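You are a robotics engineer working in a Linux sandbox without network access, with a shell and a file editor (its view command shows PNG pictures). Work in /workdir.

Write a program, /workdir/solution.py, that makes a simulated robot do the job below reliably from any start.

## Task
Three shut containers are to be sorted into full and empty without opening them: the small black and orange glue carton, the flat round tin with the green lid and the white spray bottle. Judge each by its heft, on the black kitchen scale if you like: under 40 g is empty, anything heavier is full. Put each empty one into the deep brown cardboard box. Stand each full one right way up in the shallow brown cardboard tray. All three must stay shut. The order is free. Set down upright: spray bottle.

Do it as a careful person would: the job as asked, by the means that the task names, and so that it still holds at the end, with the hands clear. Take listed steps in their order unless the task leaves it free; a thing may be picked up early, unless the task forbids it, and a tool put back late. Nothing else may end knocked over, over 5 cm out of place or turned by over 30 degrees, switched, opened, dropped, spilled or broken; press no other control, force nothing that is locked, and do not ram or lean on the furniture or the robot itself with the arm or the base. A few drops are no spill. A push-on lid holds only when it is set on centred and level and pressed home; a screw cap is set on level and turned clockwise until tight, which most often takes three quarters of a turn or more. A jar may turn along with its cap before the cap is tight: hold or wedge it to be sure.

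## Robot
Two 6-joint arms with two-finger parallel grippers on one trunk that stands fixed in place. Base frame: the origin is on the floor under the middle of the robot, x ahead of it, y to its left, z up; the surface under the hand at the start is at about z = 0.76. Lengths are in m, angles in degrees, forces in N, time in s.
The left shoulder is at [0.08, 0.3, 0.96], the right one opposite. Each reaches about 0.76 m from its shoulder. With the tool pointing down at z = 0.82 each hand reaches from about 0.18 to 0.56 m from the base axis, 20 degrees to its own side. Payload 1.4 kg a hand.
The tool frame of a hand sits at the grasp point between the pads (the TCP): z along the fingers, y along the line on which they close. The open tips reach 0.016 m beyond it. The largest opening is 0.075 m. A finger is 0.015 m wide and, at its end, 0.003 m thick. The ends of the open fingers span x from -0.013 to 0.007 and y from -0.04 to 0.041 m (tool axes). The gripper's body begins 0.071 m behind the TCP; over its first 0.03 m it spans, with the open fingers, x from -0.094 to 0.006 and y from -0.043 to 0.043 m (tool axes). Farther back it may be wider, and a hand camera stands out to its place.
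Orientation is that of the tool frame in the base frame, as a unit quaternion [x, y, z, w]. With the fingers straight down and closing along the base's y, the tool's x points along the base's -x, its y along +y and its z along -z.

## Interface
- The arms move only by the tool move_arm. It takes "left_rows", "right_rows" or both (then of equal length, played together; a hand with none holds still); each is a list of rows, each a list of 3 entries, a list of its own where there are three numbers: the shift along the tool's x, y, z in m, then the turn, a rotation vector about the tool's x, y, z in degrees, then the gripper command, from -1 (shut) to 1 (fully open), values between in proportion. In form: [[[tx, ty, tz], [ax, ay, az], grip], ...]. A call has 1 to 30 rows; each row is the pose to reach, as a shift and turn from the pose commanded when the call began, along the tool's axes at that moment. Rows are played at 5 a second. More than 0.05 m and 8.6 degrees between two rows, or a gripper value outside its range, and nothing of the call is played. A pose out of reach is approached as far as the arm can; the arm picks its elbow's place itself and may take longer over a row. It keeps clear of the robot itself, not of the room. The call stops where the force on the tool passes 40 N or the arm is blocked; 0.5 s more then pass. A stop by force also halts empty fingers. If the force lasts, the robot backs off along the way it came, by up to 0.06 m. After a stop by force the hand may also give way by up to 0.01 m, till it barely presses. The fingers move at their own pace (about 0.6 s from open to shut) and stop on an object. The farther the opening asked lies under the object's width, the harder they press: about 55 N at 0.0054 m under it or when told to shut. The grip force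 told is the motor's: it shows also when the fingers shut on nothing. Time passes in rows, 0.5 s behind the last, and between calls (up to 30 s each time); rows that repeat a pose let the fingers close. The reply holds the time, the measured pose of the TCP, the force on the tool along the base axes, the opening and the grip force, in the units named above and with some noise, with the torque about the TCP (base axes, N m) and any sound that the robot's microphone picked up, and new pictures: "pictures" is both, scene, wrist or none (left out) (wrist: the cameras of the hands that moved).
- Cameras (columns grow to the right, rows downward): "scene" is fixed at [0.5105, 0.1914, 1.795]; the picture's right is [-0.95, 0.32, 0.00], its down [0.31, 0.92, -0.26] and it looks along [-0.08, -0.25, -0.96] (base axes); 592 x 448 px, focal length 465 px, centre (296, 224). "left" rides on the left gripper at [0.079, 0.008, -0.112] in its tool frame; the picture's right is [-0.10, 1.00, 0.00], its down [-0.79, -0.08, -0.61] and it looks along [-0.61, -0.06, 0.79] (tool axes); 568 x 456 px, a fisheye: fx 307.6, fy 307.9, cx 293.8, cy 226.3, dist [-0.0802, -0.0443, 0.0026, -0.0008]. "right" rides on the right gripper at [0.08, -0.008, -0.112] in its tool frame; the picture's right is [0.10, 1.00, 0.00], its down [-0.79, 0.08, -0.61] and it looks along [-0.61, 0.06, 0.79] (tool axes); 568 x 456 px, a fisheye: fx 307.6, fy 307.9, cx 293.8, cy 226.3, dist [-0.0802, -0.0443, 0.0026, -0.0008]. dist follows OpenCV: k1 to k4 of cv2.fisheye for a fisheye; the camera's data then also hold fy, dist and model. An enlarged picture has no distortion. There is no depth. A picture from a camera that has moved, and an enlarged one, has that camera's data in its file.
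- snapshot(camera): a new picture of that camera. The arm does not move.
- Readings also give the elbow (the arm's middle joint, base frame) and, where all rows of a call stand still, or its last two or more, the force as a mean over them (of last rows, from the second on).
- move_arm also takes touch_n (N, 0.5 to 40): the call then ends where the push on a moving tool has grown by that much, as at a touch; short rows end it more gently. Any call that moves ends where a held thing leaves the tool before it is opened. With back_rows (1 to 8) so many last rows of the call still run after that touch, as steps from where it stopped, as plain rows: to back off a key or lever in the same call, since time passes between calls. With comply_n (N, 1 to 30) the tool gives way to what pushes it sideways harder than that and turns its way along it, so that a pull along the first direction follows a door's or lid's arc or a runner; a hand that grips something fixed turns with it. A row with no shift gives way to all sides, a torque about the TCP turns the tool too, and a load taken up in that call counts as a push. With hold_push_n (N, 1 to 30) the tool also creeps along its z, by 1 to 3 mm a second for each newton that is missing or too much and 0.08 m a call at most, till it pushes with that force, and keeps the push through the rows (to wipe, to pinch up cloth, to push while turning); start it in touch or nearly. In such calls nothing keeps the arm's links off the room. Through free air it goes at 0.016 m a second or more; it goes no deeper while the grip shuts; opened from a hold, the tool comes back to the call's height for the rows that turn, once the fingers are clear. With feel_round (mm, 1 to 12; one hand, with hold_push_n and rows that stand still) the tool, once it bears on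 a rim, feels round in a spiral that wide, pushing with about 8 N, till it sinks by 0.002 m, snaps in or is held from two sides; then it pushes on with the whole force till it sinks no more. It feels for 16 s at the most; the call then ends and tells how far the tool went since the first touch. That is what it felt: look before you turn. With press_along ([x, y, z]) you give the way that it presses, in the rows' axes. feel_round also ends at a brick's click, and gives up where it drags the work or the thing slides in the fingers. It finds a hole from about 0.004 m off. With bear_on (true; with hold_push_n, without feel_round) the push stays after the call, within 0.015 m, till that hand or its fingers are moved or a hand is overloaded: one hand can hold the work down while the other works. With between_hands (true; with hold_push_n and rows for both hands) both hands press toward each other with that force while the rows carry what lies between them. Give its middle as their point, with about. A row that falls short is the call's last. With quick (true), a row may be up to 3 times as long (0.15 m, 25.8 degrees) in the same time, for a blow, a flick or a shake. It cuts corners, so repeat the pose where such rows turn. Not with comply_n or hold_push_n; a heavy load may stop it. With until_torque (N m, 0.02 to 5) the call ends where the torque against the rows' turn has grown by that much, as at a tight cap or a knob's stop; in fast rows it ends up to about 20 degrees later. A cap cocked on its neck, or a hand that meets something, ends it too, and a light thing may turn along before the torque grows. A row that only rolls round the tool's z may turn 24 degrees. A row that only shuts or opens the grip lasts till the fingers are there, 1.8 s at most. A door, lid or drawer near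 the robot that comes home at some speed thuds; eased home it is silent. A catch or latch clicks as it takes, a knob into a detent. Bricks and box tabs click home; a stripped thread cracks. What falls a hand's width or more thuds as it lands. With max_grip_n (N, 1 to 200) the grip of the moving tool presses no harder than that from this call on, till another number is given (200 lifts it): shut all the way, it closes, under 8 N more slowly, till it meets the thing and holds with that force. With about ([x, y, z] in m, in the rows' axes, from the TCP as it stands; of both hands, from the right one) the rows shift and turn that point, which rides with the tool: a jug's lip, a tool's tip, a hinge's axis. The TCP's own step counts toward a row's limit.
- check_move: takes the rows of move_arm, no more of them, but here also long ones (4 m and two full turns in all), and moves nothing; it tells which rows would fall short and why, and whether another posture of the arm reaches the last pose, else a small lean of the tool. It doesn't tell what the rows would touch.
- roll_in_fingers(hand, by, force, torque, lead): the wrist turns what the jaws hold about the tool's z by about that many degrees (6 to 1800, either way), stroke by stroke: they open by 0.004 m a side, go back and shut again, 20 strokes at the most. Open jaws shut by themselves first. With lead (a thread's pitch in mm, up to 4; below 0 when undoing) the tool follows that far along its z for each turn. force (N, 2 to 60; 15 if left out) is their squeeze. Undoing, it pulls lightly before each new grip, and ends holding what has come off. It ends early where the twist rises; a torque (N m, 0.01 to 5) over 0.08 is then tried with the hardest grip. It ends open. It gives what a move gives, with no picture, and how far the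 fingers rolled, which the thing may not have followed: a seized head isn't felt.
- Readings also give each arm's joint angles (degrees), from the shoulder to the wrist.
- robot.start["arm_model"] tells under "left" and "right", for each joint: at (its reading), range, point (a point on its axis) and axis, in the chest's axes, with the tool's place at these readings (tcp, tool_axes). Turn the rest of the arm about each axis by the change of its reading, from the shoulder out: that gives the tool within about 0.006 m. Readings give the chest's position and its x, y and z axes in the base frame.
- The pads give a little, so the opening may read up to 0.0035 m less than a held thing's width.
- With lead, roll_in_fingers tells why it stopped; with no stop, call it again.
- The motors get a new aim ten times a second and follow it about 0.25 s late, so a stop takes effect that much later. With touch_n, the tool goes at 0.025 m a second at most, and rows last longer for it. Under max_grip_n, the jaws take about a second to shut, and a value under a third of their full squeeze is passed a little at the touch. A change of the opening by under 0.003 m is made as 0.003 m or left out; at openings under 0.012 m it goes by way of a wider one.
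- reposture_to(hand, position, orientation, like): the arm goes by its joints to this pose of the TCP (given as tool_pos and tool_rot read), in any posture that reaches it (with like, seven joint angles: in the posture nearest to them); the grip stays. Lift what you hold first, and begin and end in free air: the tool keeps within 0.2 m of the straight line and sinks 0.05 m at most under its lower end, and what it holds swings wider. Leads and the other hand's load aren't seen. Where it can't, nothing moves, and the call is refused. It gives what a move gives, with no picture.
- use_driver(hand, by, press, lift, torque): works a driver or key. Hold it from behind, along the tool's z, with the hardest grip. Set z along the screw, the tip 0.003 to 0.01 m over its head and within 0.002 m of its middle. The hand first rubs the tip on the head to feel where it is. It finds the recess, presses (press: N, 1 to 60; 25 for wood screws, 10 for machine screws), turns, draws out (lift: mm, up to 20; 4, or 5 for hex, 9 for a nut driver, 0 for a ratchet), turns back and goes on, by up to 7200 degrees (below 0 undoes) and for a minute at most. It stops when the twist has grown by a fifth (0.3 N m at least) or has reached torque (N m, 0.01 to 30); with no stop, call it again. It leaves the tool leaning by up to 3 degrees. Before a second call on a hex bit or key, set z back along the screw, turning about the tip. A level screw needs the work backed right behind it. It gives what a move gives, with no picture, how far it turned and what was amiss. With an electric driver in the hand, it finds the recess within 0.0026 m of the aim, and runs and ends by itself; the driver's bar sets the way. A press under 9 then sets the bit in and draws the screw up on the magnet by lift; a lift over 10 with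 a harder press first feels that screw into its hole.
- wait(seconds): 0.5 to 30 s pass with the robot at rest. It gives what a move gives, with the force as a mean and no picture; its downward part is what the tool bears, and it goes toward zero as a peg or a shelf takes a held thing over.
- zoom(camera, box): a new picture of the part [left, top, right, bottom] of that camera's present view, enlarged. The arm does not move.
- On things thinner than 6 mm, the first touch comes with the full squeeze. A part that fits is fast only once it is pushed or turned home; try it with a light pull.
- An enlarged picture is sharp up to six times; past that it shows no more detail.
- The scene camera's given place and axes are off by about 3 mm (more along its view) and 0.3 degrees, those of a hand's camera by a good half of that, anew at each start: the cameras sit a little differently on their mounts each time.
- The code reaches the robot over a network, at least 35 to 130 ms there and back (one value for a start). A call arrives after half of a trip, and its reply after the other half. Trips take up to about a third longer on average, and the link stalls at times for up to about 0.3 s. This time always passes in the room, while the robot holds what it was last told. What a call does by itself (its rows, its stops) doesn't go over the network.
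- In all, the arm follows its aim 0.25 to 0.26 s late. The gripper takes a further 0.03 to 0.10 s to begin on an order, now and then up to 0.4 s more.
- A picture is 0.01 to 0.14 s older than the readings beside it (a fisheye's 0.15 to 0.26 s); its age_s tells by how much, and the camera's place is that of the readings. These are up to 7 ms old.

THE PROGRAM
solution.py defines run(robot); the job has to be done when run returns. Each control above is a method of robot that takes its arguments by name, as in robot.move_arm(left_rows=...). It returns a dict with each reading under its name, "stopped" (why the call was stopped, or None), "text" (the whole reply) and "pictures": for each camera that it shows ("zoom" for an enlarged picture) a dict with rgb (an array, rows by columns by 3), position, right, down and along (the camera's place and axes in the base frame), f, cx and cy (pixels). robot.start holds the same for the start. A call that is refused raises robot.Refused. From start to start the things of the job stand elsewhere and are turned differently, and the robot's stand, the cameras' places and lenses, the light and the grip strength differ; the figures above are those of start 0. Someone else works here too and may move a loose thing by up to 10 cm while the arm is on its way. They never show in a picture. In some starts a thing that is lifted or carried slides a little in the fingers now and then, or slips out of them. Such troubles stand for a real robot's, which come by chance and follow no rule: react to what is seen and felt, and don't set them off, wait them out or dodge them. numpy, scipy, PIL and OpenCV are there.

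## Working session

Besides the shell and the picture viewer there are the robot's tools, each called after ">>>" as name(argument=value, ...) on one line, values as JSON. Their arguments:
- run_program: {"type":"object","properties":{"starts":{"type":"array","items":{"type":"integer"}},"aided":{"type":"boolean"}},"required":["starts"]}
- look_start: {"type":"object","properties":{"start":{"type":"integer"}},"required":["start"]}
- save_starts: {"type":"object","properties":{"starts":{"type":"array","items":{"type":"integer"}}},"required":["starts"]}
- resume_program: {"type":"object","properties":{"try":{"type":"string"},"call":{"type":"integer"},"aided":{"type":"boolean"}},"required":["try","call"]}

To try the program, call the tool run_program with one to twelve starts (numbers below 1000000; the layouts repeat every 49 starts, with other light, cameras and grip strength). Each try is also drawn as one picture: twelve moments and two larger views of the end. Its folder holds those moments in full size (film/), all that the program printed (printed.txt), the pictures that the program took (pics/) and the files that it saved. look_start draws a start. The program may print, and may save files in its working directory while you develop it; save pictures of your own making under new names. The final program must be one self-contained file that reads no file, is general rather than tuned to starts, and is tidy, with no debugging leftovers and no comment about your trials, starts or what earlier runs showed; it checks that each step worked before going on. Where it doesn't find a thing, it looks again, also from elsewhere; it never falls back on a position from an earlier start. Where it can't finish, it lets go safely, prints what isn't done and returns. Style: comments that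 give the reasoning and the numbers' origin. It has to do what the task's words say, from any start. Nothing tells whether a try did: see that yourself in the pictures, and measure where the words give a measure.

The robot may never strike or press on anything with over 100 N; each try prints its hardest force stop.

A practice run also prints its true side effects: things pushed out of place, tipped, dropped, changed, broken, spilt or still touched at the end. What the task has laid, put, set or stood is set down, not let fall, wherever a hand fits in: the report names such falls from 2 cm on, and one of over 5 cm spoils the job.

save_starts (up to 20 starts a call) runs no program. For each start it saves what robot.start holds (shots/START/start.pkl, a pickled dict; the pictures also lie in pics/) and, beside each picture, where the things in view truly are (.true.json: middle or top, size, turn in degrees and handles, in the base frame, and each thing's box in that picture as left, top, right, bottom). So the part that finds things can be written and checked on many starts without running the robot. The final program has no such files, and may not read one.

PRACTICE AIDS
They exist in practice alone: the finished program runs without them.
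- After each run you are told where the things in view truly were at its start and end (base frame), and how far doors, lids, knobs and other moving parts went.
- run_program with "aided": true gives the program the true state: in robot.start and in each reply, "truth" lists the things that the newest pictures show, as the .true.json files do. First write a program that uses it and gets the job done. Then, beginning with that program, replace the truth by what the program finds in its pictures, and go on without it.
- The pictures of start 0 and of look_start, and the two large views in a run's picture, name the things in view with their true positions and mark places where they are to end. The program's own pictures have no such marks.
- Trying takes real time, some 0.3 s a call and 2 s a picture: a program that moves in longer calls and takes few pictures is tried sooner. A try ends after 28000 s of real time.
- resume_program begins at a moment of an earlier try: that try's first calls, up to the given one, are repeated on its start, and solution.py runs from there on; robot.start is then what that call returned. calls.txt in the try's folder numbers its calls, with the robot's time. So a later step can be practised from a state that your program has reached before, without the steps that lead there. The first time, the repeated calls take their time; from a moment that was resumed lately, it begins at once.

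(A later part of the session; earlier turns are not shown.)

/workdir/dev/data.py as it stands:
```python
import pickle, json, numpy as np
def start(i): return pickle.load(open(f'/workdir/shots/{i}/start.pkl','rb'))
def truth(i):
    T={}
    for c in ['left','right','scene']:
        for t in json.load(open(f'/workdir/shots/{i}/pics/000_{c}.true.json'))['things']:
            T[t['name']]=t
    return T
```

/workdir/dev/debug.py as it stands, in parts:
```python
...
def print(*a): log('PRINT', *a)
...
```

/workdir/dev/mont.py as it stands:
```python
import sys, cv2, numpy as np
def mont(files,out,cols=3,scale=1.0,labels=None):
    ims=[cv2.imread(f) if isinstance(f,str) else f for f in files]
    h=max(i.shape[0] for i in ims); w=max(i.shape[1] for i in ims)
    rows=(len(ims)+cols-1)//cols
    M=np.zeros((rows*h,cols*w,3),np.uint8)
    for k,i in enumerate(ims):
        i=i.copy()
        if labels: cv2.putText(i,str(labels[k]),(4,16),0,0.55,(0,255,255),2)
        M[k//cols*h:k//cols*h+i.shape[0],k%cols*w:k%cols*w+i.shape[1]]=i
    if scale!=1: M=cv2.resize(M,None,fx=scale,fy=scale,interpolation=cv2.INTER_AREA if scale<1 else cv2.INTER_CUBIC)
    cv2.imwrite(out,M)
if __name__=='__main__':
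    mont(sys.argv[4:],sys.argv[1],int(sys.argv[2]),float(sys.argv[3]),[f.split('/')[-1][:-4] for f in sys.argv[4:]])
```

View /workdir/runs/030_start30/film.png

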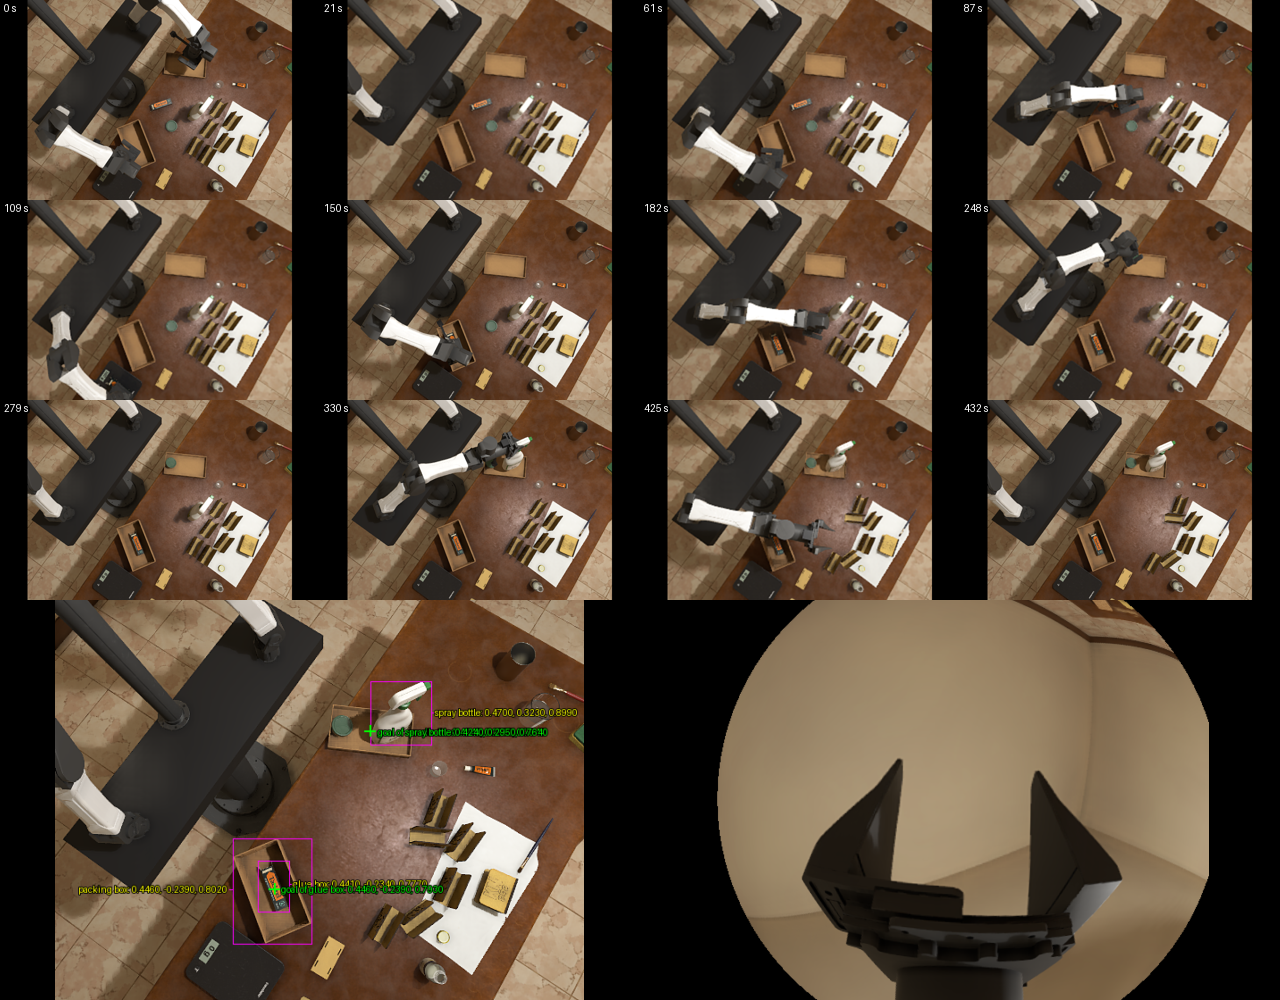

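```bash
cd /workdir/runs/030_start30; python3 ../../dev/mont.py /tmp/m.png 2 0.85 o133_right.jpg o136_right.jpg o144_failright.jpg o197_scene.jpg; ls pics | head -5
```

```text
000_left.json
000_left.png
000_right.json
000_right.png
000_scene.json
```

View /tmp/m.png

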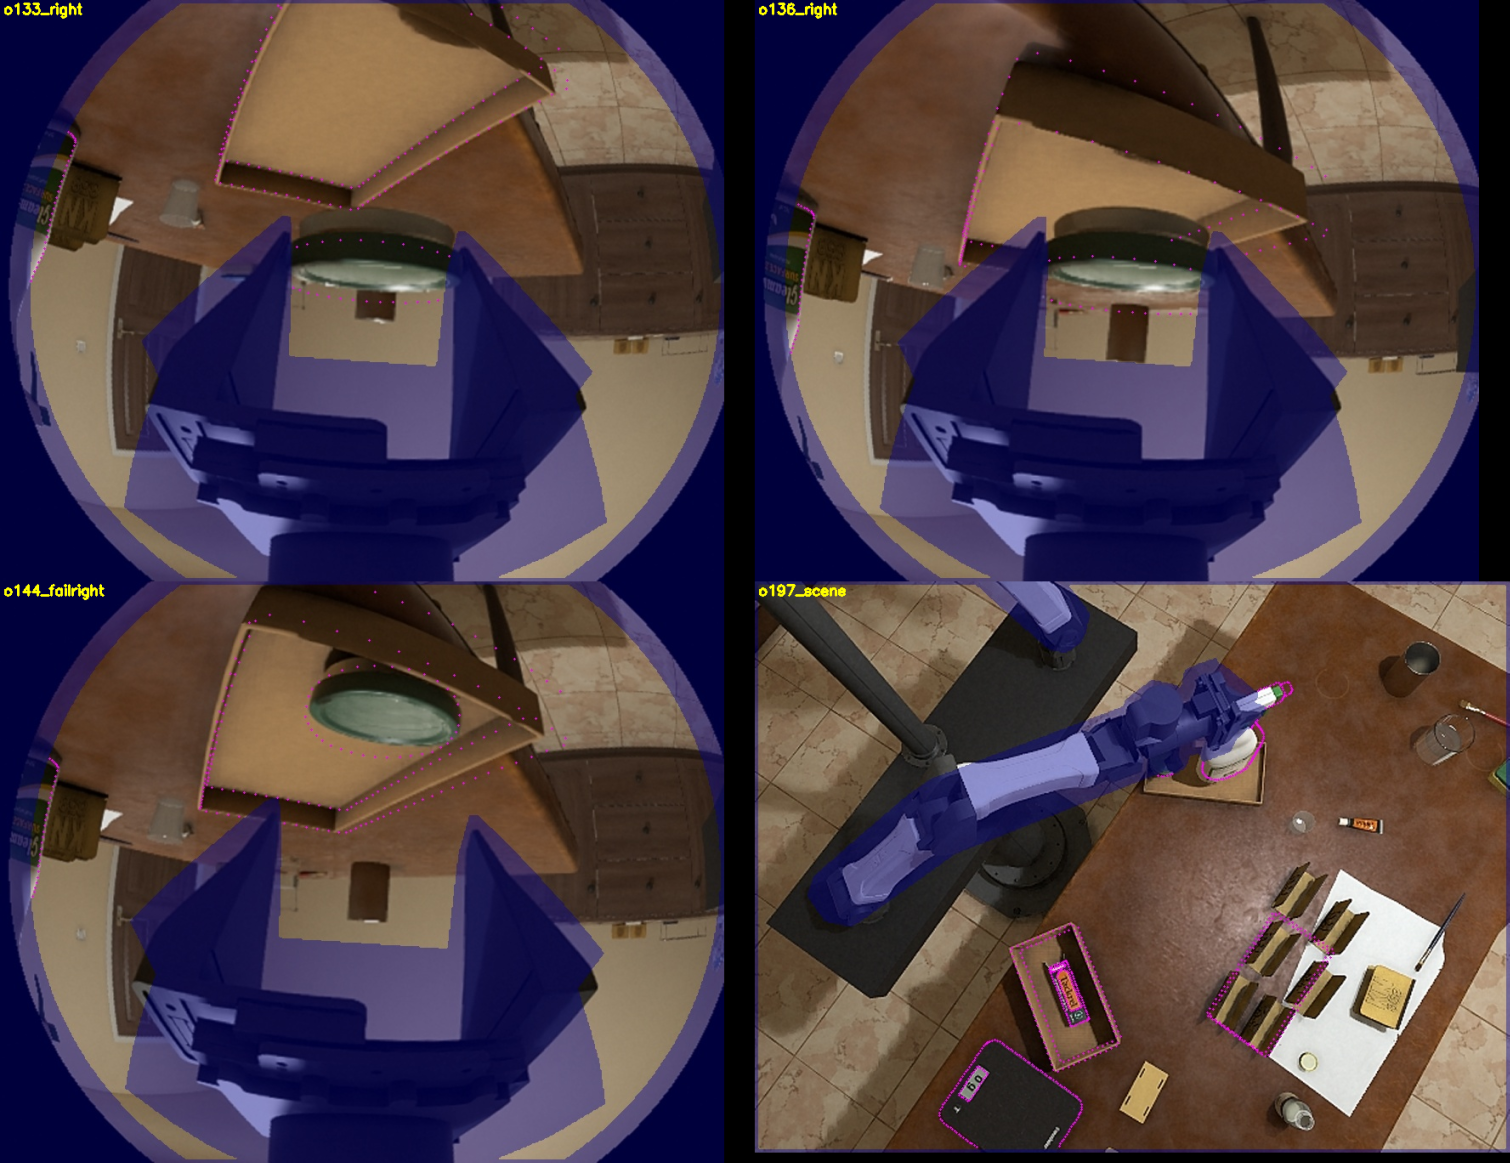

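```bash
cd /workdir/dev; python3 -c "
from data import *
T=truth(30)
for n in ['box lid','carton lid','packing box','needle tin','tin lid','glue box','spray bottle']: print(n,{k:v for k,v in T[n].items() if k not in('box','name')})
"; ls ../runs/030_start30/pics | grep -i "right.png" | tr '\n' ' '; cat ../runs/030_start30/pics/$(ls ../runs/030_start30/pics | grep right.json | tail -n 1)
```

```text
box lid {'centre': [0.423, 0.296, 0.772], 'size': [0.244, 0.134, 0.025], 'yaw': 27.0, 'tilt': 0, 'foot_top_z': [0.76, 0.785]}
carton lid {'top': [0.423, 0.296, 0.764], 'size': [0.238, 0.128], 'yaw': 27.0}
packing box {'centre': [0.446, -0.239, 0.802], 'size': [0.235, 0.125, 0.085], 'yaw': 146.0, 'tilt': 0, 'foot_top_z': [0.76, 0.845]}
needle tin {'centre': [0.55, -0.05, 0.768], 'size': [0.058, 0.058, 0.015], 'yaw': 90.0, 'tilt': 0, 'foot_top_z': [0.76, 0.775]}
tin lid {'centre': [0.55, -0.05, 0.774], 'size': [0.066, 0.066, 0.01], 'yaw': 90.0, 'tilt': 0, 'foot_top_z': [0.769, 0.779]}
glue box {'centre': [0.43, 0.016, 0.773], 'size': [0.132, 0.04, 0.026], 'yaw': 53.0, 'tilt': 0, 'foot_top_z': [0.76, 0.786]}
spray bottle {'centre': [0.619, 0.089, 0.895], 'size': [0.111, 0.058, 0.27], 'yaw': -94.0, 'tilt': 0, 'foot_top_z': [0.76, 1.03]}
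000_right.png 039_right.png 042_right.png 044_right.png 052_right.png 055_right.png 066_right.png 075_right.png 077_right.png 080_right.png 087_right.png 091_right.png 099_right.png 107_right.png 115_right.png 119_right.png 128_right.png 136_right.png 138_right.png 141_right.png 146_right.png 149_right.png 159_right.png 162_right.png 171_right.png 179_right.png 182_right.png 337_right.png {"position": [0.376, 0.1523, 0.9398], "right": [-0.83, 0.5415, -0.134], "down": [-0.4227, -0.4537, 0.7845], "along": [0.3641, 0.7078, 0.6054], "f": 307.6, "cx": 293.8, "cy": 226.3, "fy": 307.9, "dist": [-0.0802, -0.0443, 0.0026, -0.0008], "model": "fisheye", "age_s": 0.194}
```

```bash
cd /workdir/runs/030_start6; grep -v creep log.txt | awk -F'[][ ]+' '$2>=186 && $2<=232' | grep -v "  go " | cut -c1-200 | head -32; ls o19* o2[0-2]*
```

```text
[186 341.8 c 41]    shut gap 65.5 [ 424.8 -445.   796.2   -1.5   30.9]
[187 343.6 c 41] DELIVER tray [374.4 176.9 782.2  80.5  30.9] height 108 care 1 bottle
[188 347.0 c 41] STOPPED stopped in row 11 (right hand): the held thing left the tool; the commanded pose is now the measured one
[188 347.0 c 41] SOUND heard: thud
[189 347.8 c 41] PRINT Trying again: the tin has slipped out.
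[189 347.8 c 41] LOSE tin
[195 356.6 c 43]    sightings scene scale [(1.75, [438.0, -463.0])]
[195 356.6 c 43]    sightings scene tin []
[195 356.6 c 43] survey box:0.80/1.00 tray:0.81/1.00 scale:0.74/1.00 bottle:0.93/1.00 carton:0.93/1.00
[195 356.6 c 43]       scale[ 437.5 -463.4  760. ]@0 err[7.5 6.6 0. ]@0
[195 356.6 c 43] LOOKAROUND ['tin']
[197 362.4 c 43] look right None dpose [-0.6 -2.2  4.8  0.2 -0.1] dthing None box:0.42/0.82 tray:0.67/0.12 scale:0.27/0.88 bottle:0.78/0.67 carton:0.41/0.87 
[197 362.4 c 44]    sightings right tin [(1.81, [377.0, -287.0])]
[199 367.3 c 44] TAKE right tin [ 378.  -282.9  780.   -97.7   10. ] gap 0.075 cost 5.6 care 1 bottle skew -98
[201 373.8 c 45] look right tin dpose [ 0.1 -1.1 -3.5  0.1 -0.1] dthing [ 3.  -0.4] box:0.38/0.46 scale:0.23/0.35 carton:1.00/0.76 tin:0.94/0.51 tin[ 380.4 -287.8  760. ]@0 err[6.4 3.2 9. ]@0
[204 377.9 c 45] look right tin dpose [ 0.1  0.5 -2.3  0.3 -0.5] dthing [0.4 2.1] box:0.33/0.43 scale:0.26/0.18 carton:0.95/0.74 tin:1.00/0.26 tin[ 380.7 -285.7  760. ]@0 err[6.7 5.3 9. ]@0
[207 384.4 c 45]    shut gap 64.6 [ 381.1 -281.9  779.2  -97.8   10. ]
[208 386.2 c 46] DELIVER table [397.    2.5 779.2 -40.   10. ] height 112 care 1 bottle
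[211 392.2 c 47]    sightings scene scale [(1.75, [438.0, -463.0])]
[211 392.2 c 47] survey box:0.86/0.59 tray:0.80/1.00 scale:0.75/1.00 bottle:0.94/1.00 carton:0.93/0.58 tin:0.00/0.00
[211 392.2 c 47]       scale[ 437.5 -463.4  760. ]@0 err[7.5 6.6 0. ]@0
[211 392.2 c 47]       tin[398.3  -1.6 870.4]@58 err[ 3.3  5.4 11.4]@0
[211 392.2 c 47] SETDOWN [397.    2.5 779.2 -40.   10. ] at [395.3   0.9 889.6 -40.2   9.8]
[214 401.2 c 47] LOWERED 1.9
[218 406.1 c 48] look right tin dpose [-1.9 -1.8 -0.2 -0.3  0.3] dthing [ 0.8 -2.5] box:0.70/0.31 tray:0.75/0.17 scale:0.88/0.58 bottle:0.57/0.34 tin:0.94/1.00 tin[399.8  -3.2 760. ]@58 err[3.8 3.8 9.
[222 415.2 c 48] survey box:0.82/1.00 tray:0.81/1.00 scale:0.78/1.00 bottle:0.92/1.00 carton:0.93/1.00 tin:0.78/1.00
[222 415.2 c 48]       tin[399.8  -3.2 760. ]@58 err[3.8 3.8 9. ]@0
[222 415.2 c 49] TAKE left tin [394.9   1.2 780.5 -41.7  25. ] gap 0.075 cost 0.4 care 1 bottle skew -100
[225 426.1 c 49] look left tin dpose [-3.3  0.9 -3.7  0.7 -0.8] dthing [-1.   0.7] box:0.78/0.38 scale:0.88/0.33 bottle:0.73/0.58 tin:0.82/1.00 tin[398.8  -2.5 760. ]@58 err[2.8 4.5 9. ]@0
[228 430.9 c 50] look left tin dpose [-0.6 -0.8  0.7 -0.1 -0. ] dthing [-0.9  0.5] box:0.87/0.37 scale:0.84/0.31 bottle:0.79/0.51 tin:0.91/1.00 tin[397.9  -1.9 760. ]@58 err[1.9 5.1 9. ]@0
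[231 437.4 c 50]    shut gap 64.9 [391.    2.6 778.6 -41.7  24.8]
[232 439.4 c 50] DELIVER tray [370.8 207.8 782.6 -17.4  24.8] height 52 care 1 bottle
o195_scene.jpg
o197_right.jpg
o201_right.jpg
o204_right.jpg
o211_scene.jpg
o218_right.jpg
o222_scene.jpg
o225_left.jpg
o228_left.jpg
```

```bash
cd /workdir/runs/030_start6; python3 - <<'E'
import cv2,sys; sys.path.insert(0,'/workdir/dev')
from mont import mont
ims=[]
for f,b in [('o197_right',(150,50,700,450)),('o201_right',(150,50,700,450)),('o225_left',(150,50,700,450)),('o222_scene',(380,230,655,430))]:
    a=cv2.imread(f+'.jpg')[b[1]:b[3],b[0]:b[2]]; ims.append(cv2.resize(a,(550,400)))
mont(ims,'/tmp/m.png',2,1)
E
```

```text
(no output)
```

View /tmp/m.png

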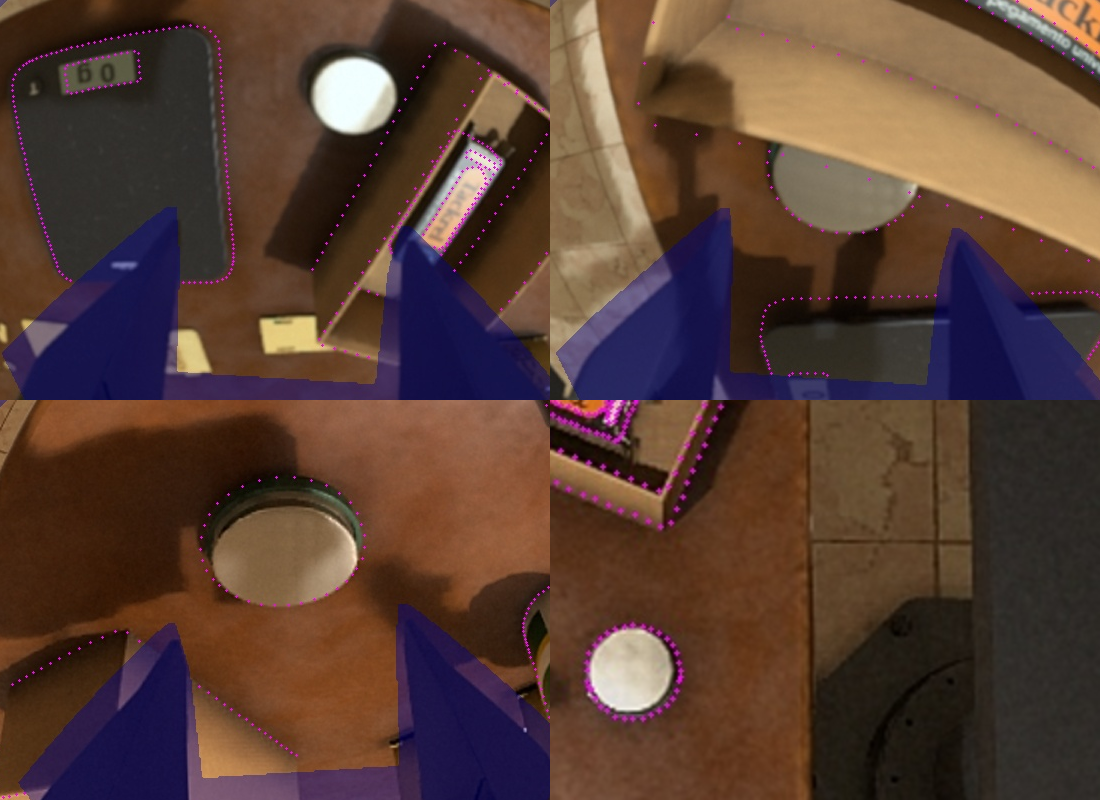

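```bash
cd /workdir && wc -l src/*.py && cat src/00_head.py src/10_shapes.py src/20_vision.py
```

```text
   56 src/00_head.py
  231 src/10_shapes.py
  222 src/20_vision.py
   55 src/25_display.py
  311 src/30_arm.py
  399 src/40_plan.py
  155 src/45_lookout.py
  302 src/50_job.py
 1731 total
"""Sort a glue carton, a tin and a spray bottle into full (tray) and empty (deep box).

The scene camera finds the things. The hand cameras correct the arms' readings against those
things and check each one again just before the hand closes on it or sets it down. A thing is
hefted as it is lifted; what is too light for the arm to feel is weighed on the scale. Every
move is planned against the known shapes, and the job goes on from a fresh look after each step,
so a thing that was moved or has slipped is simply found and taken again.

Lengths are in m, forces in N and angles in radians unless a name or comment says otherwise.
"""
import copy
import functools
import itertools

import cv2
import numpy as np
from scipy.ndimage import minimum_filter1d
from scipy.spatial import ConvexHull
from scipy.spatial.transform import Rotation

TABLE = 0.76                      # height of the table top, from the robot's description
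EMPTY_BELOW = 40                  # grams, from the task
UP = np.array([0.0, 0.0, 1.0])
rad = np.radians
norm = np.linalg.norm


def turn(axis, angle):
    """Rotation matrices about the axis 0, 1 or 2 (x, y, z) for an angle or an array of them."""
    angle = np.asarray(angle, float)
    i, j = (axis + 1) % 3, (axis + 2) % 3
    matrix = np.zeros(angle.shape + (3, 3))
    matrix[..., axis, axis] = 1
    matrix[..., i, i] = matrix[..., j, j] = np.cos(angle)
    matrix[..., j, i] = np.sin(angle)
    matrix[..., i, j] = -np.sin(angle)
    return matrix


def rotation(vector):
    return Rotation.from_rotvec(vector).as_matrix()


def rotation_vector(matrix):
    return Rotation.from_matrix(matrix).as_rotvec()


def wrap(angle):
    return (angle + np.pi) % (2 * np.pi) - np.pi


def unit(vectors):
    vectors = np.asarray(vectors, float)
    return vectors / (norm(vectors, axis=-1, keepdims=True) + 1e-12)


# ---------------------------------------------------------------------------------------------
# Shapes. Their sizes were measured on enlarged pictures of the things.
# ---------------------------------------------------------------------------------------------

# How the colour changes on crossing an edge inwards, as (brightness, red over green, green over
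# blue). Such steps survive changes of light far better than the colours themselves.
ANY_STEP = np.zeros(3)
GREENER = unit([0, -1, -0.2])
BLACKER = unit([-0.5, -1, -0.4])
WHITER = unit([1, -0.5, -0.4])
BRIGHTER = unit([1, 0, 0])
MORE_ORANGE = unit([1, 1, 1])
# Bounds on the same three numbers, wide enough for shade, glare and the cameras' colour casts.
BROWN = ([0, 0.15, 0.3], [9, 1, 1.1])
ORANGE = ([4, 0.22, 0.15], [9, 9, 9])
NOT_RED = ([0, -9, -9], [9, 0.12, 9])
WHITE = ([4.9, -0.25, -0.25], [9, 0.25, 0.3])
GREY = ([0, -0.3, -0.3], [5.1, 0.3, 0.35])


def oblong(x0, x1, y0, y1, z):
    return np.array([[x0, y0, z], [x1, y0, z], [x1, y1, z], [x0, y1, z]], float)


def block(x0, x1, y0, y1, z0, z1):
    return np.vstack([oblong(x0, x1, y0, y1, z0), oblong(x0, x1, y0, y1, z1)])


def ring(half_x, half_y, z, corner=None, count=24):
    """A level ellipse or, given a corner radius, a rounded oblong; counter-clockwise."""
    angle = (np.arange(count) + 0.5) * 2 * np.pi / count
    way = np.c_[np.cos(angle), np.sin(angle)]
    half = np.array([half_x, half_y])
    flat = way * half if corner is None else np.sign(way) * (half - corner) + way * corner
    return np.c_[flat, np.full(count, z)]


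def round_part(*radii_and_heights, count=24):
    return np.vstack([ring(r, r, z, count=count) for r, z in radii_and_heights])


def inside_by(hull, points):
    """How far points lie inside a convex outline on the table."""
    return -np.max([a * points[..., 0] + b * points[..., 1] + c for a, b, c in hull], axis=0)


def along_segments(starts, ends, inward, step, spacing):
    """Edge samples as rows of: point, stretch of edge it stands for, way inwards, colour step."""
    counts = np.maximum(1, np.round(norm(ends - starts, axis=1) / spacing)).astype(int)
    which = np.repeat(np.arange(len(starts)), counts)
    place = np.arange(counts.sum()) - np.repeat(np.cumsum(counts) - counts, counts) + 0.5
    stretch = ((ends - starts) / counts[:, None])[which]
    return np.stack([starts[which] + stretch * place[:, None], stretch, inward[which],
                     np.tile(step, (len(which), 1))], axis=1)


def outline(corners, step=ANY_STEP, spacing=0.005):
    """Edge samples of a level, counter-clockwise polygon."""
    corners = np.asarray(corners, float)
    ends = np.roll(corners, -1, axis=0)
    return along_segments(corners, ends, unit(np.cross(UP, ends - corners)), step, spacing)


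class Part:
    """A convex piece of a thing. With a colour step, its silhouette is looked for in pictures."""

    def __init__(self, corners, step=None):
        hull = ConvexHull(corners)
        self.corners, self.step, self.facets = corners, step, hull.equations
        self.planes = np.unique(hull.equations.round(6), axis=0)
        self.seams = np.array([(i, j, *np.delete(hull.simplices[i], k))
                               for i, row in enumerate(hull.neighbors)
                               for k, j in enumerate(row) if i < j])

    def silhouette(self, eye):
        faces_eye = self.facets @ np.append(eye, 1) > 0
        seams = self.seams[faces_eye[self.seams[:, 0]] != faces_eye[self.seams[:, 1]]]
        starts, ends = self.corners[seams[:, 2]], self.corners[seams[:, 3]]
        inward = unit(self.corners.mean(axis=0) - (starts + ends) / 2)
        return along_segments(starts, ends, inward, self.step, 0.005)

    def distance(self, points):
        """Signed distance; near corners it errs on the safe, small side."""
        return (self.planes[:, :3] @ points.T + self.planes[:, 3:]).max(axis=0)

    def hides(self, points, eye):
        """Whether more than 2 mm of this part lie between each point and the eye."""
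        height = points @ self.planes[:, :3].T + self.planes[:, 3] + 0.0004
        slope = unit(eye - points) @ self.planes[:, :3].T + 1e-12
        enter = np.where(slope < 0, -height / slope, 0).max(axis=1).clip(0)
        leave = np.where(slope > 0, -height / slope, np.inf).min(axis=1)
        return np.minimum(leave, norm(eye - points, axis=1)) > enter + 0.002


class Shape:
    """What a thing looks like. The first part of a fixture is what things stand on.

    marks: painted or creased edges. plan: the level outlines by which it is first spotted.
    tints: oblongs on it, each with the least and the most that its colour can be.
    """

    def __init__(self, parts, marks=(), plan=(), period=0, tints=()):
        self.parts, self.marks, self.plan, self.tints = parts, list(marks), plan, tints
        self.period = rad(period)             # the turn after which it looks the same again
        self.corners = np.vstack([part.corners for part in parts])
        self.height = self.corners[:, 2].max()
        self.radius = norm(self.corners[:, :2], axis=1).max()
        seams = np.vstack([part.corners[part.seams[:, 2:]] for part in parts])
        skin = np.vstack([self.corners, along_segments(*seams.swapaxes(0, 1), seams[:, 0], ANY_STEP, 0.015)[:, 0]])
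        self.skin = skin[np.unique(np.round(skin / 0.018), axis=0, return_index=True)[1]]


def open_box(a, b, height):
    """A cardboard box with half sides a and b, 3 mm walls and a floor 4 mm over the table."""
    walls = [(-a, a, -b, 0.003 - b), (-a, a, b - 0.003, b),
             (-a, 0.003 - a, -b, b), (a - 0.003, a, -b, b)]
    parts = [Part(block(-a, a, -b, b, 0, FLOOR))] + [Part(block(*wall, 0, height)) for wall in walls]
    rim, floor, foot = (outline(oblong(inset - a, a - inset, inset - b, b - inset, z), spacing=0.01)
                        for inset, z in ((0.0015, height), (0.003, FLOOR), (0, 0)))
    return Shape(parts, [rim, floor, foot], rim, 180, [(oblong(-0.09, 0.09, -0.04, 0.04, height), BROWN)])


def carton_shape():
    label = outline([(-0.047, 0.0034, 0.026), (-0.039, -0.008, 0.026), (0.033, -0.008, 0.026),
                     (0.033, 0.0147, 0.026), (-0.039, 0.0147, 0.026)], MORE_ORANGE)
    bar = outline(oblong(-0.055, -0.0485, -0.014, 0.014, 0.026), BRIGHTER)
    body = Part(block(-0.059, 0.059, -0.017, 0.017, 0, 0.026), BLACKER)
    tabs = [Part(np.array([(x, side * (y + thick), z) for x, y in ((-0.059, 0.016), (-0.073, 0.019))
                           for thick in (0, 0.001) for z in (0.001, 0.025)])) for side in (1, -1)]
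    top = outline(oblong(-0.059, 0.059, -0.017, 0.017, 0.026), BLACKER, 0.008)
    tints = [(oblong(-0.035, 0.03, -0.006, 0.013, 0.026), ORANGE), (oblong(0.037, 0.057, -0.014, 0.014, 0.026), NOT_RED)]
    return Shape([body] + tabs, [label, bar], np.vstack([top, label, bar]), 360, tints)


def tin_shape():
    lid = Part(round_part((0.0325, 0.009), (0.0325, 0.016), (0.0305, 0.019), count=32), GREENER)
    body = Part(round_part((0.029, 0), (0.029, 0.009), count=12))
    return Shape([lid, body], [], outline(ring(0.032, 0.032, 0.016, count=32), GREENER), 0,
                 [(oblong(-0.02, 0.02, -0.02, 0.02, 0.019), NOT_RED)])


def bottle_shape():
    """The neck's axis is the origin, and the nozzle points along -x.

    Its parts reach into each other, so that no edge is expected where they join.
    """
    def bevelled(*profile):
        nudges = 0.0025 * np.vstack([np.eye(3), -np.eye(3)])
        return np.vstack([[x, y, z] + nudges for x, z in profile for y in (-0.0096, 0.0096)])

    body = [(ring(a, b, z) + ring(a, b, z, corner=b)) / 2         # fuller than an ellipse
            for a, b, z in ((0.053, 0.029, 0.003), (0.053, 0.029, 0.105), (0.0385, 0.0275, 0.135))]
    trigger = [oblong(x - 0.0031, x + 0.0031, -0.006, 0.006, z)
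               for x, z in ((-0.0363, 0.25), (-0.0433, 0.222), (-0.0405, 0.2033))]
    parts = [Part(np.vstack([*body, round_part((0.0134, 0.1843)), 0.2 * UP]), ANY_STEP),
             Part(round_part((0.0134, 0.17), (0.0134, 0.22), count=16), ANY_STEP),            # neck
             Part(round_part((0.0162, 0.2105), (0.0162, 0.2282), count=16), GREENER),         # collar
             Part(round_part((0.0107, 0.22), (0.0107, 0.2415), count=12), GREENER),           # stem
             Part(bevelled((-0.0419, 0.2521), (-0.0419, 0.2675), (0.0194, 0.2675), (0.0287, 0.2618),
                           (0.034, 0.244), (-0.01, 0.244)), ANY_STEP),                        # head
             Part(bevelled((0.017, 0.244), (0.034, 0.244), (0.0373, 0.2329), (0.034, 0.2303)), ANY_STEP),
             Part(block(-0.0576, -0.0445, -0.0071, 0.0071, 0.2542, 0.2686), GREENER),         # nozzle
             Part(np.vstack(trigger))]
    plan = [outline(oblong(-0.044, 0.036, -0.012, 0.012, 0.267), WHITER, 0.008),
            outline(oblong(-0.058, -0.044, -0.0075, 0.0075, 0.267), GREENER, 0.003)]
    tints = [(oblong(-0.036, 0.024, -0.006, 0.006, 0.27), WHITE), (oblong(-0.054, -0.048, -0.004, 0.004, 0.267), NOT_RED)]
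    return Shape(parts, [], np.vstack(plan), 360, tints)


def scale_shape():
    """The display is on the -x side, and the tare button beside it."""
    slab = Part(np.vstack([ring(0.11, 0.085, z, corner=0.02) for z in (0.003, 0.018)]), BLACKER)
    button = Part(block(-0.096, -0.076, -0.065, -0.045, 0.018, 0.022))
    display = outline(oblong(DISPLAY_X - 0.012, DISPLAY_X + 0.012, -0.03, 0.03, 0.018), BRIGHTER)
    top = outline(ring(0.11, 0.085, 0.018, corner=0.02, count=8), BLACKER, 0.012)
    return Shape([slab, button], [display], np.vstack([top, display]), 360,
                 [(oblong(-0.06, 0.09, -0.07, 0.07, 0.018), GREY)])


FLOOR = 0.004
DISPLAY_X = -0.086
SHAPES = {"box": open_box(0.1175, 0.0625, 0.085), "tray": open_box(0.122, 0.067, 0.025),
          "scale": scale_shape(), "bottle": bottle_shape(), "carton": carton_shape(),
          "tin": tin_shape()}


class Thing:
    """A shape at a place: the middle of its underside, and its turn about the vertical."""

    def __init__(self, name, place, yaw, shape=None):
        self.name, self.shape = name, shape or SHAPES[name]
        self.place, self.yaw = np.array(place, float), float(yaw)
        self.axes = turn(2, self.yaw)

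    def moved(self, shift=0.0, spin=0.0):
        return Thing(self.name, self.place + shift, self.yaw + spin, self.shape)

    def local(self, points):
        return (points - self.place) @ self.axes

    def world(self, points):
        return np.asarray(points) @ self.axes.T + self.place

    def distance(self, points, bare=False):
        """Signed distances to the thing (`bare`: without its floor); beyond 8 cm a lower bound."""
        x, y, z = np.moveaxis(points - self.place, -1, 0)
        result = np.maximum(np.sqrt(x * x + y * y) - self.shape.radius, z - self.shape.height)
        near = result < 0.08
        if near.any():
            local = self.local(points[near])
            result[near] = np.min([part.distance(local) for part in self.shape.parts[bare:]], axis=0)
        return result

    def overlaps(self, other):
        """Whether the two would stand on the same ground, by more than a measuring error."""
        ground = ConvexHull(self.world(self.shape.corners)[:, :2]).equations
        return inside_by(ground, np.vstack([other.world(other.shape.skin), other.place])).max() > 0.008

    def hides(self, points, eye):
        points, eye = self.local(points), self.local(eye)
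        return np.any([part.hides(points, eye) for part in self.shape.parts], axis=0)

    def edges(self, eye):
        """The edge samples (see along_segments) to be expected from that eye, in the base frame."""
        rows = np.vstack(self.shape.marks + [part.silhouette(self.local(eye))
                                             for part in self.shape.parts if part.step is not None])
        rows[:, :3] = rows[:, :3] @ self.axes.T
        rows[:, 0] += self.place
        return rows


# ---------------------------------------------------------------------------------------------
# Seeing
# ---------------------------------------------------------------------------------------------

def step_strength(change, step):
    """How well a change of colour fits the expected step: its size, less where it runs against."""
    size = norm(change, axis=-1)
    return np.where(np.any(step, axis=-1), (size + (change * step).sum(axis=-1)) / 2, size)


def sample(image, pixels):
    """Bilinear samples at an array of (column, row); a pixel's middle is at +0.5."""
    if not pixels.size:
        return np.zeros(pixels.shape[:-1] + image.shape[2:])
    grid = (pixels.reshape(len(pixels), -1, 2) - 0.5).astype(np.float32)
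    values = cv2.remap(image, grid[..., 0], grid[..., 1], cv2.INTER_LINEAR)
    return values.reshape(pixels.shape[:-1] + image.shape[2:])


class View:
    """A picture with its camera. `usable` is 0 where the robot or the lens's rim is in the way."""

    def __init__(self, picture):
        self.rgb = picture["rgb"]
        self.eye = np.array(picture["position"], float)
        self.axes = rotation(rotation_vector(
            np.array([picture["right"], picture["down"], picture["along"]]).T))
        self.focal = np.array([picture["f"], picture.get("fy", picture["f"])])
        self.centre = np.array([picture["cx"], picture["cy"]])
        self.fisheye = picture.get("dist")
        # Logarithms turn a shadow into a plain offset of the brightness; the 8 tames dark grain.
        log = np.log(cv2.GaussianBlur(self.rgb.astype(np.float32), (0, 0), 0.7) + 8)
        self.colour = np.dstack([log.mean(axis=-1), 2 * (log[..., 0] - log[..., 1]),
                                 1.5 * (log[..., 1] - log[..., 2])])
        self.usable = np.zeros(self.rgb.shape[:2], np.float32)
        self.usable[3:-3, 3:-3] = 1
        if self.fisheye is not None:
            rows, columns = np.indices(self.usable.shape)
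            off_axis = np.hypot(columns - self.centre[0], rows - self.centre[1])
            self.usable[off_axis > 0.88 * self.focal[0]] = 0

    def project(self, points):
        seen = (np.asarray(points) - self.eye) @ self.axes
        if self.fisheye is None:
            return self.centre + self.focal * seen[..., :2] / np.maximum(seen[..., 2:], 1e-3)
        aside = norm(seen[..., :2], axis=-1, keepdims=True) + 1e-12
        angle = np.minimum(np.arctan2(aside, seen[..., 2:]), 1.25)  # the lens model folds back later
        bent = angle * np.polyval([*self.fisheye[::-1], 1], angle ** 2)
        return self.centre + self.focal * seen[..., :2] * bent / aside

    def shift(self, change, pivot):
        """Move the camera: a rotation vector about the pivot, then a shift."""
        spin = rotation(change[:3])
        self.eye, self.axes = pivot + spin @ (self.eye - pivot) + change[3:], spin @ self.axes

    def block_out(self, corners):
        """Mark what a convex body covers as unusable (its chords are sampled, as they bend)."""
        chords = corners[:, None, None] + (corners[None, :, None] - corners[:, None, None]) \
            * np.linspace(0, 1, 5)[:, None]
        hull = cv2.convexHull(self.project(chords.reshape(-1, 3)).astype(np.int32))
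        cv2.fillConvexPoly(self.usable, hull, 0)

    def shows(self, points, things=()):
        shown = sample(self.usable, self.project(points)) > 0.5
        for thing in things:
            shown &= ~thing.hides(points, self.eye)
        return shown

    def normals(self, edges):
        """Pixels, inward normals and lengths in the picture of these edge samples."""
        pixels = self.project(edges[:, 0])
        along = self.project(edges[:, 0] + edges[:, 1]) - pixels
        normal = unit(along[:, ::-1] * [-1, 1])
        inward = self.project(edges[:, 0] + 0.001 * edges[:, 2]) - pixels
        normal[(normal * inward).sum(axis=1) < 0] *= -1
        return pixels, normal, norm(along, axis=1)

    def nearest_edges(self, pixels, normal, steps, reach):
        """Offset along each normal of the best edge within reach, and its clearness (0 to 1)."""
        offsets = np.arange(-reach - 1, reach + 1.01, 0.5)
        line = pixels[:, None] + normal[:, None] * offsets[:, None]
        sideways = normal[:, None, ::-1] * [-1, 1]
        profile = sum(sample(self.colour, line + k * sideways) for k in (-1.5, 0, 1.5)) / 3
        strength = step_strength((profile[:, 4:] - profile[:, :-4]) / 2, steps[:, None])
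        offsets = offsets[2:-2]
        # The root keeps a strong edge nearby from drawing the match off a fair one right here.
        peak = strength >= np.maximum(np.roll(strength, 1, axis=1), np.roll(strength, -1, axis=1))
        peak[:, [0, -1]] = False
        best = (peak * np.sqrt(strength.clip(0)) * np.exp(-(offsets / reach) ** 2)).argmax(axis=1)
        found = np.take_along_axis(strength * peak, best[:, None], axis=1)[:, 0]
        return offsets[best], np.clip((found - GRAIN) / (CLEAR_EDGE - GRAIN), 0, 1)


GRAIN, CLEAR_EDGE = 0.015, 0.06    # change of log colour per pixel: the table's grain, a real edge
CELL = 0.0025                      # cell of the search grid: about one pixel of the scene camera


def edge_map(slopes, direction, step):
    """Where a picture has an edge whose inside lies in that direction (0 to 1, a cell's leeway)."""
    cos, sin = np.cos(direction), np.sin(direction)
    across = step_strength(cos * slopes[0] + sin * slopes[1], step)
    along = norm(cos * slopes[1] - sin * slopes[0], axis=-1)
    return cv2.dilate(np.clip((across - along) / CLEAR_EDGE, 0, 1).astype(np.float32), np.ones((2, 2)))


def candidates(view, name, shape, level, area, count):
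    """The best places for a shape standing at that level within (x0, x1, y0, y1).

    Redrawn as if seen from straight above at the height of the shape's plan, the picture shows
    that plan in its true size wherever it is, so only place and turn have to be tried.
    """
    pad = int(shape.radius / CELL) + 2
    xs, ys = (np.arange(low - pad * CELL, high + pad * CELL, CELL) for low, high in (area[:2], area[2:]))
    grid = np.stack(np.meshgrid(xs, ys, level + shape.plan[0, 0, 2], indexing="ij"), axis=-1)[:, :, 0]
    pixels = view.project(grid)
    pitch = norm(pixels[len(xs) // 2, 1:] - pixels[len(xs) // 2, :-1], axis=-1).mean()
    flat = sample(cv2.GaussianBlur(view.colour, (0, 0), max(0.1, 0.4 * pitch)), pixels)
    usable = cv2.erode(sample(view.usable, pixels), np.ones((3, 3))) > 0.9
    slopes, maps = np.gradient(flat, axis=(0, 1)), {}
    yaws = np.arange(0, shape.period + 1e-9, 2 * CELL / shape.radius)
    best = np.zeros((len(xs) - 2 * pad, len(ys) - 2 * pad), np.float32)
    best_yaw = best.copy()
    for yaw in yaws:
        score = np.zeros_like(best)
        for point, _, inward, step in shape.plan:
            sector = round((np.arctan2(inward[1], inward[0]) + yaw) * 8 / np.pi) % 16
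            if (sector, *step) not in maps:
                # What is out of sight counts as a faint edge: neither for nor against the place.
                maps[(sector, *step)] = np.where(usable, edge_map(slopes, sector * np.pi / 8, step),
                                                 np.float32(0.25))
            i, j = np.round((turn(2, yaw) @ point)[:2] / CELL).astype(int) + pad
            score += maps[(sector, *step)][i:i + score.shape[0], j:j + score.shape[1]]
        best_yaw[score > best] = yaw
        best = np.maximum(best, score)
    found = []
    for _ in range(count):
        i, j = np.unravel_index(best.argmax(), best.shape)
        place = (xs[i + pad] - CELL / 2, ys[j + pad] - CELL / 2, level)  # dilation adds half a cell
        found.append((best[i, j] / len(shape.plan), Thing(name, place, best_yaw[i, j], shape)))
        best[max(0, i - 5):i + 6, max(0, j - 5):j + 6] = 0
    return found


def visible_edges(view, thing, others):
    """The thing's edges that this view should show, and what share of them all that is."""
    edges = thing.edges(view.eye)
    edges = edges[~thing.hides(edges[:, 0], view.eye)]
    shown = view.shows(edges[:, 0], [other for other in others if other.name != thing.name])
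    length = norm(edges[:, 1], axis=1)
    return edges[shown], length[shown].sum() / (length.sum() + 1e-9)


def fit(view, things, leeways, others, reaches, camera=None):
    """Move things, and the camera if it has a prior, until their edges lie on the picture's.

    leeways: for each thing, how far off its place may be. reaches: the search width in pixels of
    each round. camera: (pivot, covariance, change made so far) of the camera's pose.
    Returns the fitted things, the camera's whole change and the covariance of that.
    """
    pivot, covariance, change = camera or (view.eye, np.eye(6) * 1e-12, np.zeros(6))
    state = np.r_[change, np.zeros(3 * len(things))]
    prior = np.diag(np.r_[np.zeros(6), np.outer(leeways, [1, 1, 6]).ravel() ** -2.0])
    prior[:6, :6] = np.linalg.inv(covariance)
    fitted, information = list(things), prior
    for reach in reaches:
        rows, offsets, weights = [], [], []
        for k, thing in enumerate(fitted):
            edges = visible_edges(view, thing, others)[0]
            if len(edges) < 4:
                continue
            pixels, normal, length = view.normals(edges)
            offset, clear = view.nearest_edges(pixels, normal, edges[:, 3], reach)
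            pull = np.stack([((view.project(edges[:, 0] + nudge) - pixels) * normal).sum(axis=1) / 1e-5
                             for nudge in np.eye(3) * 1e-5], axis=1)
            row = np.zeros((len(edges), len(state)))
            row[:, :3], row[:, 3:6] = np.cross(pull, edges[:, 0] - pivot), -pull
            row[:, 6 + 3 * k:9 + 3 * k] = np.c_[pull[:, :2], np.cross(edges[:, 0] - thing.place, pull)[:, 2]]
            rows.append(row)
            offsets.append(offset)
            weights.append(clear * length / 10)       # ten pixels of edge count as one measurement
        if not rows:
            break
        rows, offsets, weights = np.vstack(rows), np.concatenate(offsets), np.concatenate(weights)
        step = np.zeros(len(state))
        for _ in range(4):                            # edges that fit badly lose their say
            trust = weights / (1 + ((offsets - rows @ step) / (0.3 + reach / 4)) ** 2)
            information = rows.T @ (rows * trust[:, None]) + prior
            step = np.linalg.solve(information, rows.T @ (trust * offsets) - prior @ state)
        state += step
        view.shift(step[:6], pivot)
        pivot = pivot + step[3:6]
        fitted = [thing.moved(np.append(delta[:2], 0), delta[2] * (thing.shape.period > 0))
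                  for thing, delta in zip(things, state[6:].reshape(-1, 3))]
    return fitted, state[:6], np.linalg.inv(information)[:6, :6]


def support(view, thing, others):
    """The share of the thing's visible edges that the picture bears out, and the share visible."""
    edges, share = visible_edges(view, thing, others)
    if len(edges) < 4:
        return 0.0, 0.0
    pixels, normal, length = view.normals(edges)
    # The shapes are good to about 1.5 mm, which is several pixels from close by.
    leeway = max(1.0, 0.0015 * view.focal[0] / norm(edges[:, 0] - view.eye, axis=1).mean())
    offset, clear = view.nearest_edges(pixels, normal, edges[:, 3], 2 * leeway)
    return np.average(clear * (abs(offset) <= leeway), weights=length + 1e-9), share


def tint(view, thing, corners, others):
    """The colour of an oblong on the thing, or None if most of it is out of sight."""
    shares = np.array(list(itertools.product(np.linspace(0, 1, 7), repeat=2)))
    points = thing.world(corners[0] + shares @ (corners[[1, 3]] - corners[0]))
    shown = view.shows(points, [other for other in others if other.name != thing.name])
    return np.median(sample(view.colour, view.project(points[shown])), axis=0) if shown.mean() > 0.5 else None


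def tints_fit(view, thing, others):
    """False if a patch of the thing is in view and has the wrong colour."""
    return all((colour := tint(view, thing, corners, others)) is None or np.all((colour > least) & (colour < most))
               for corners, (least, most) in thing.shape.tints)
```

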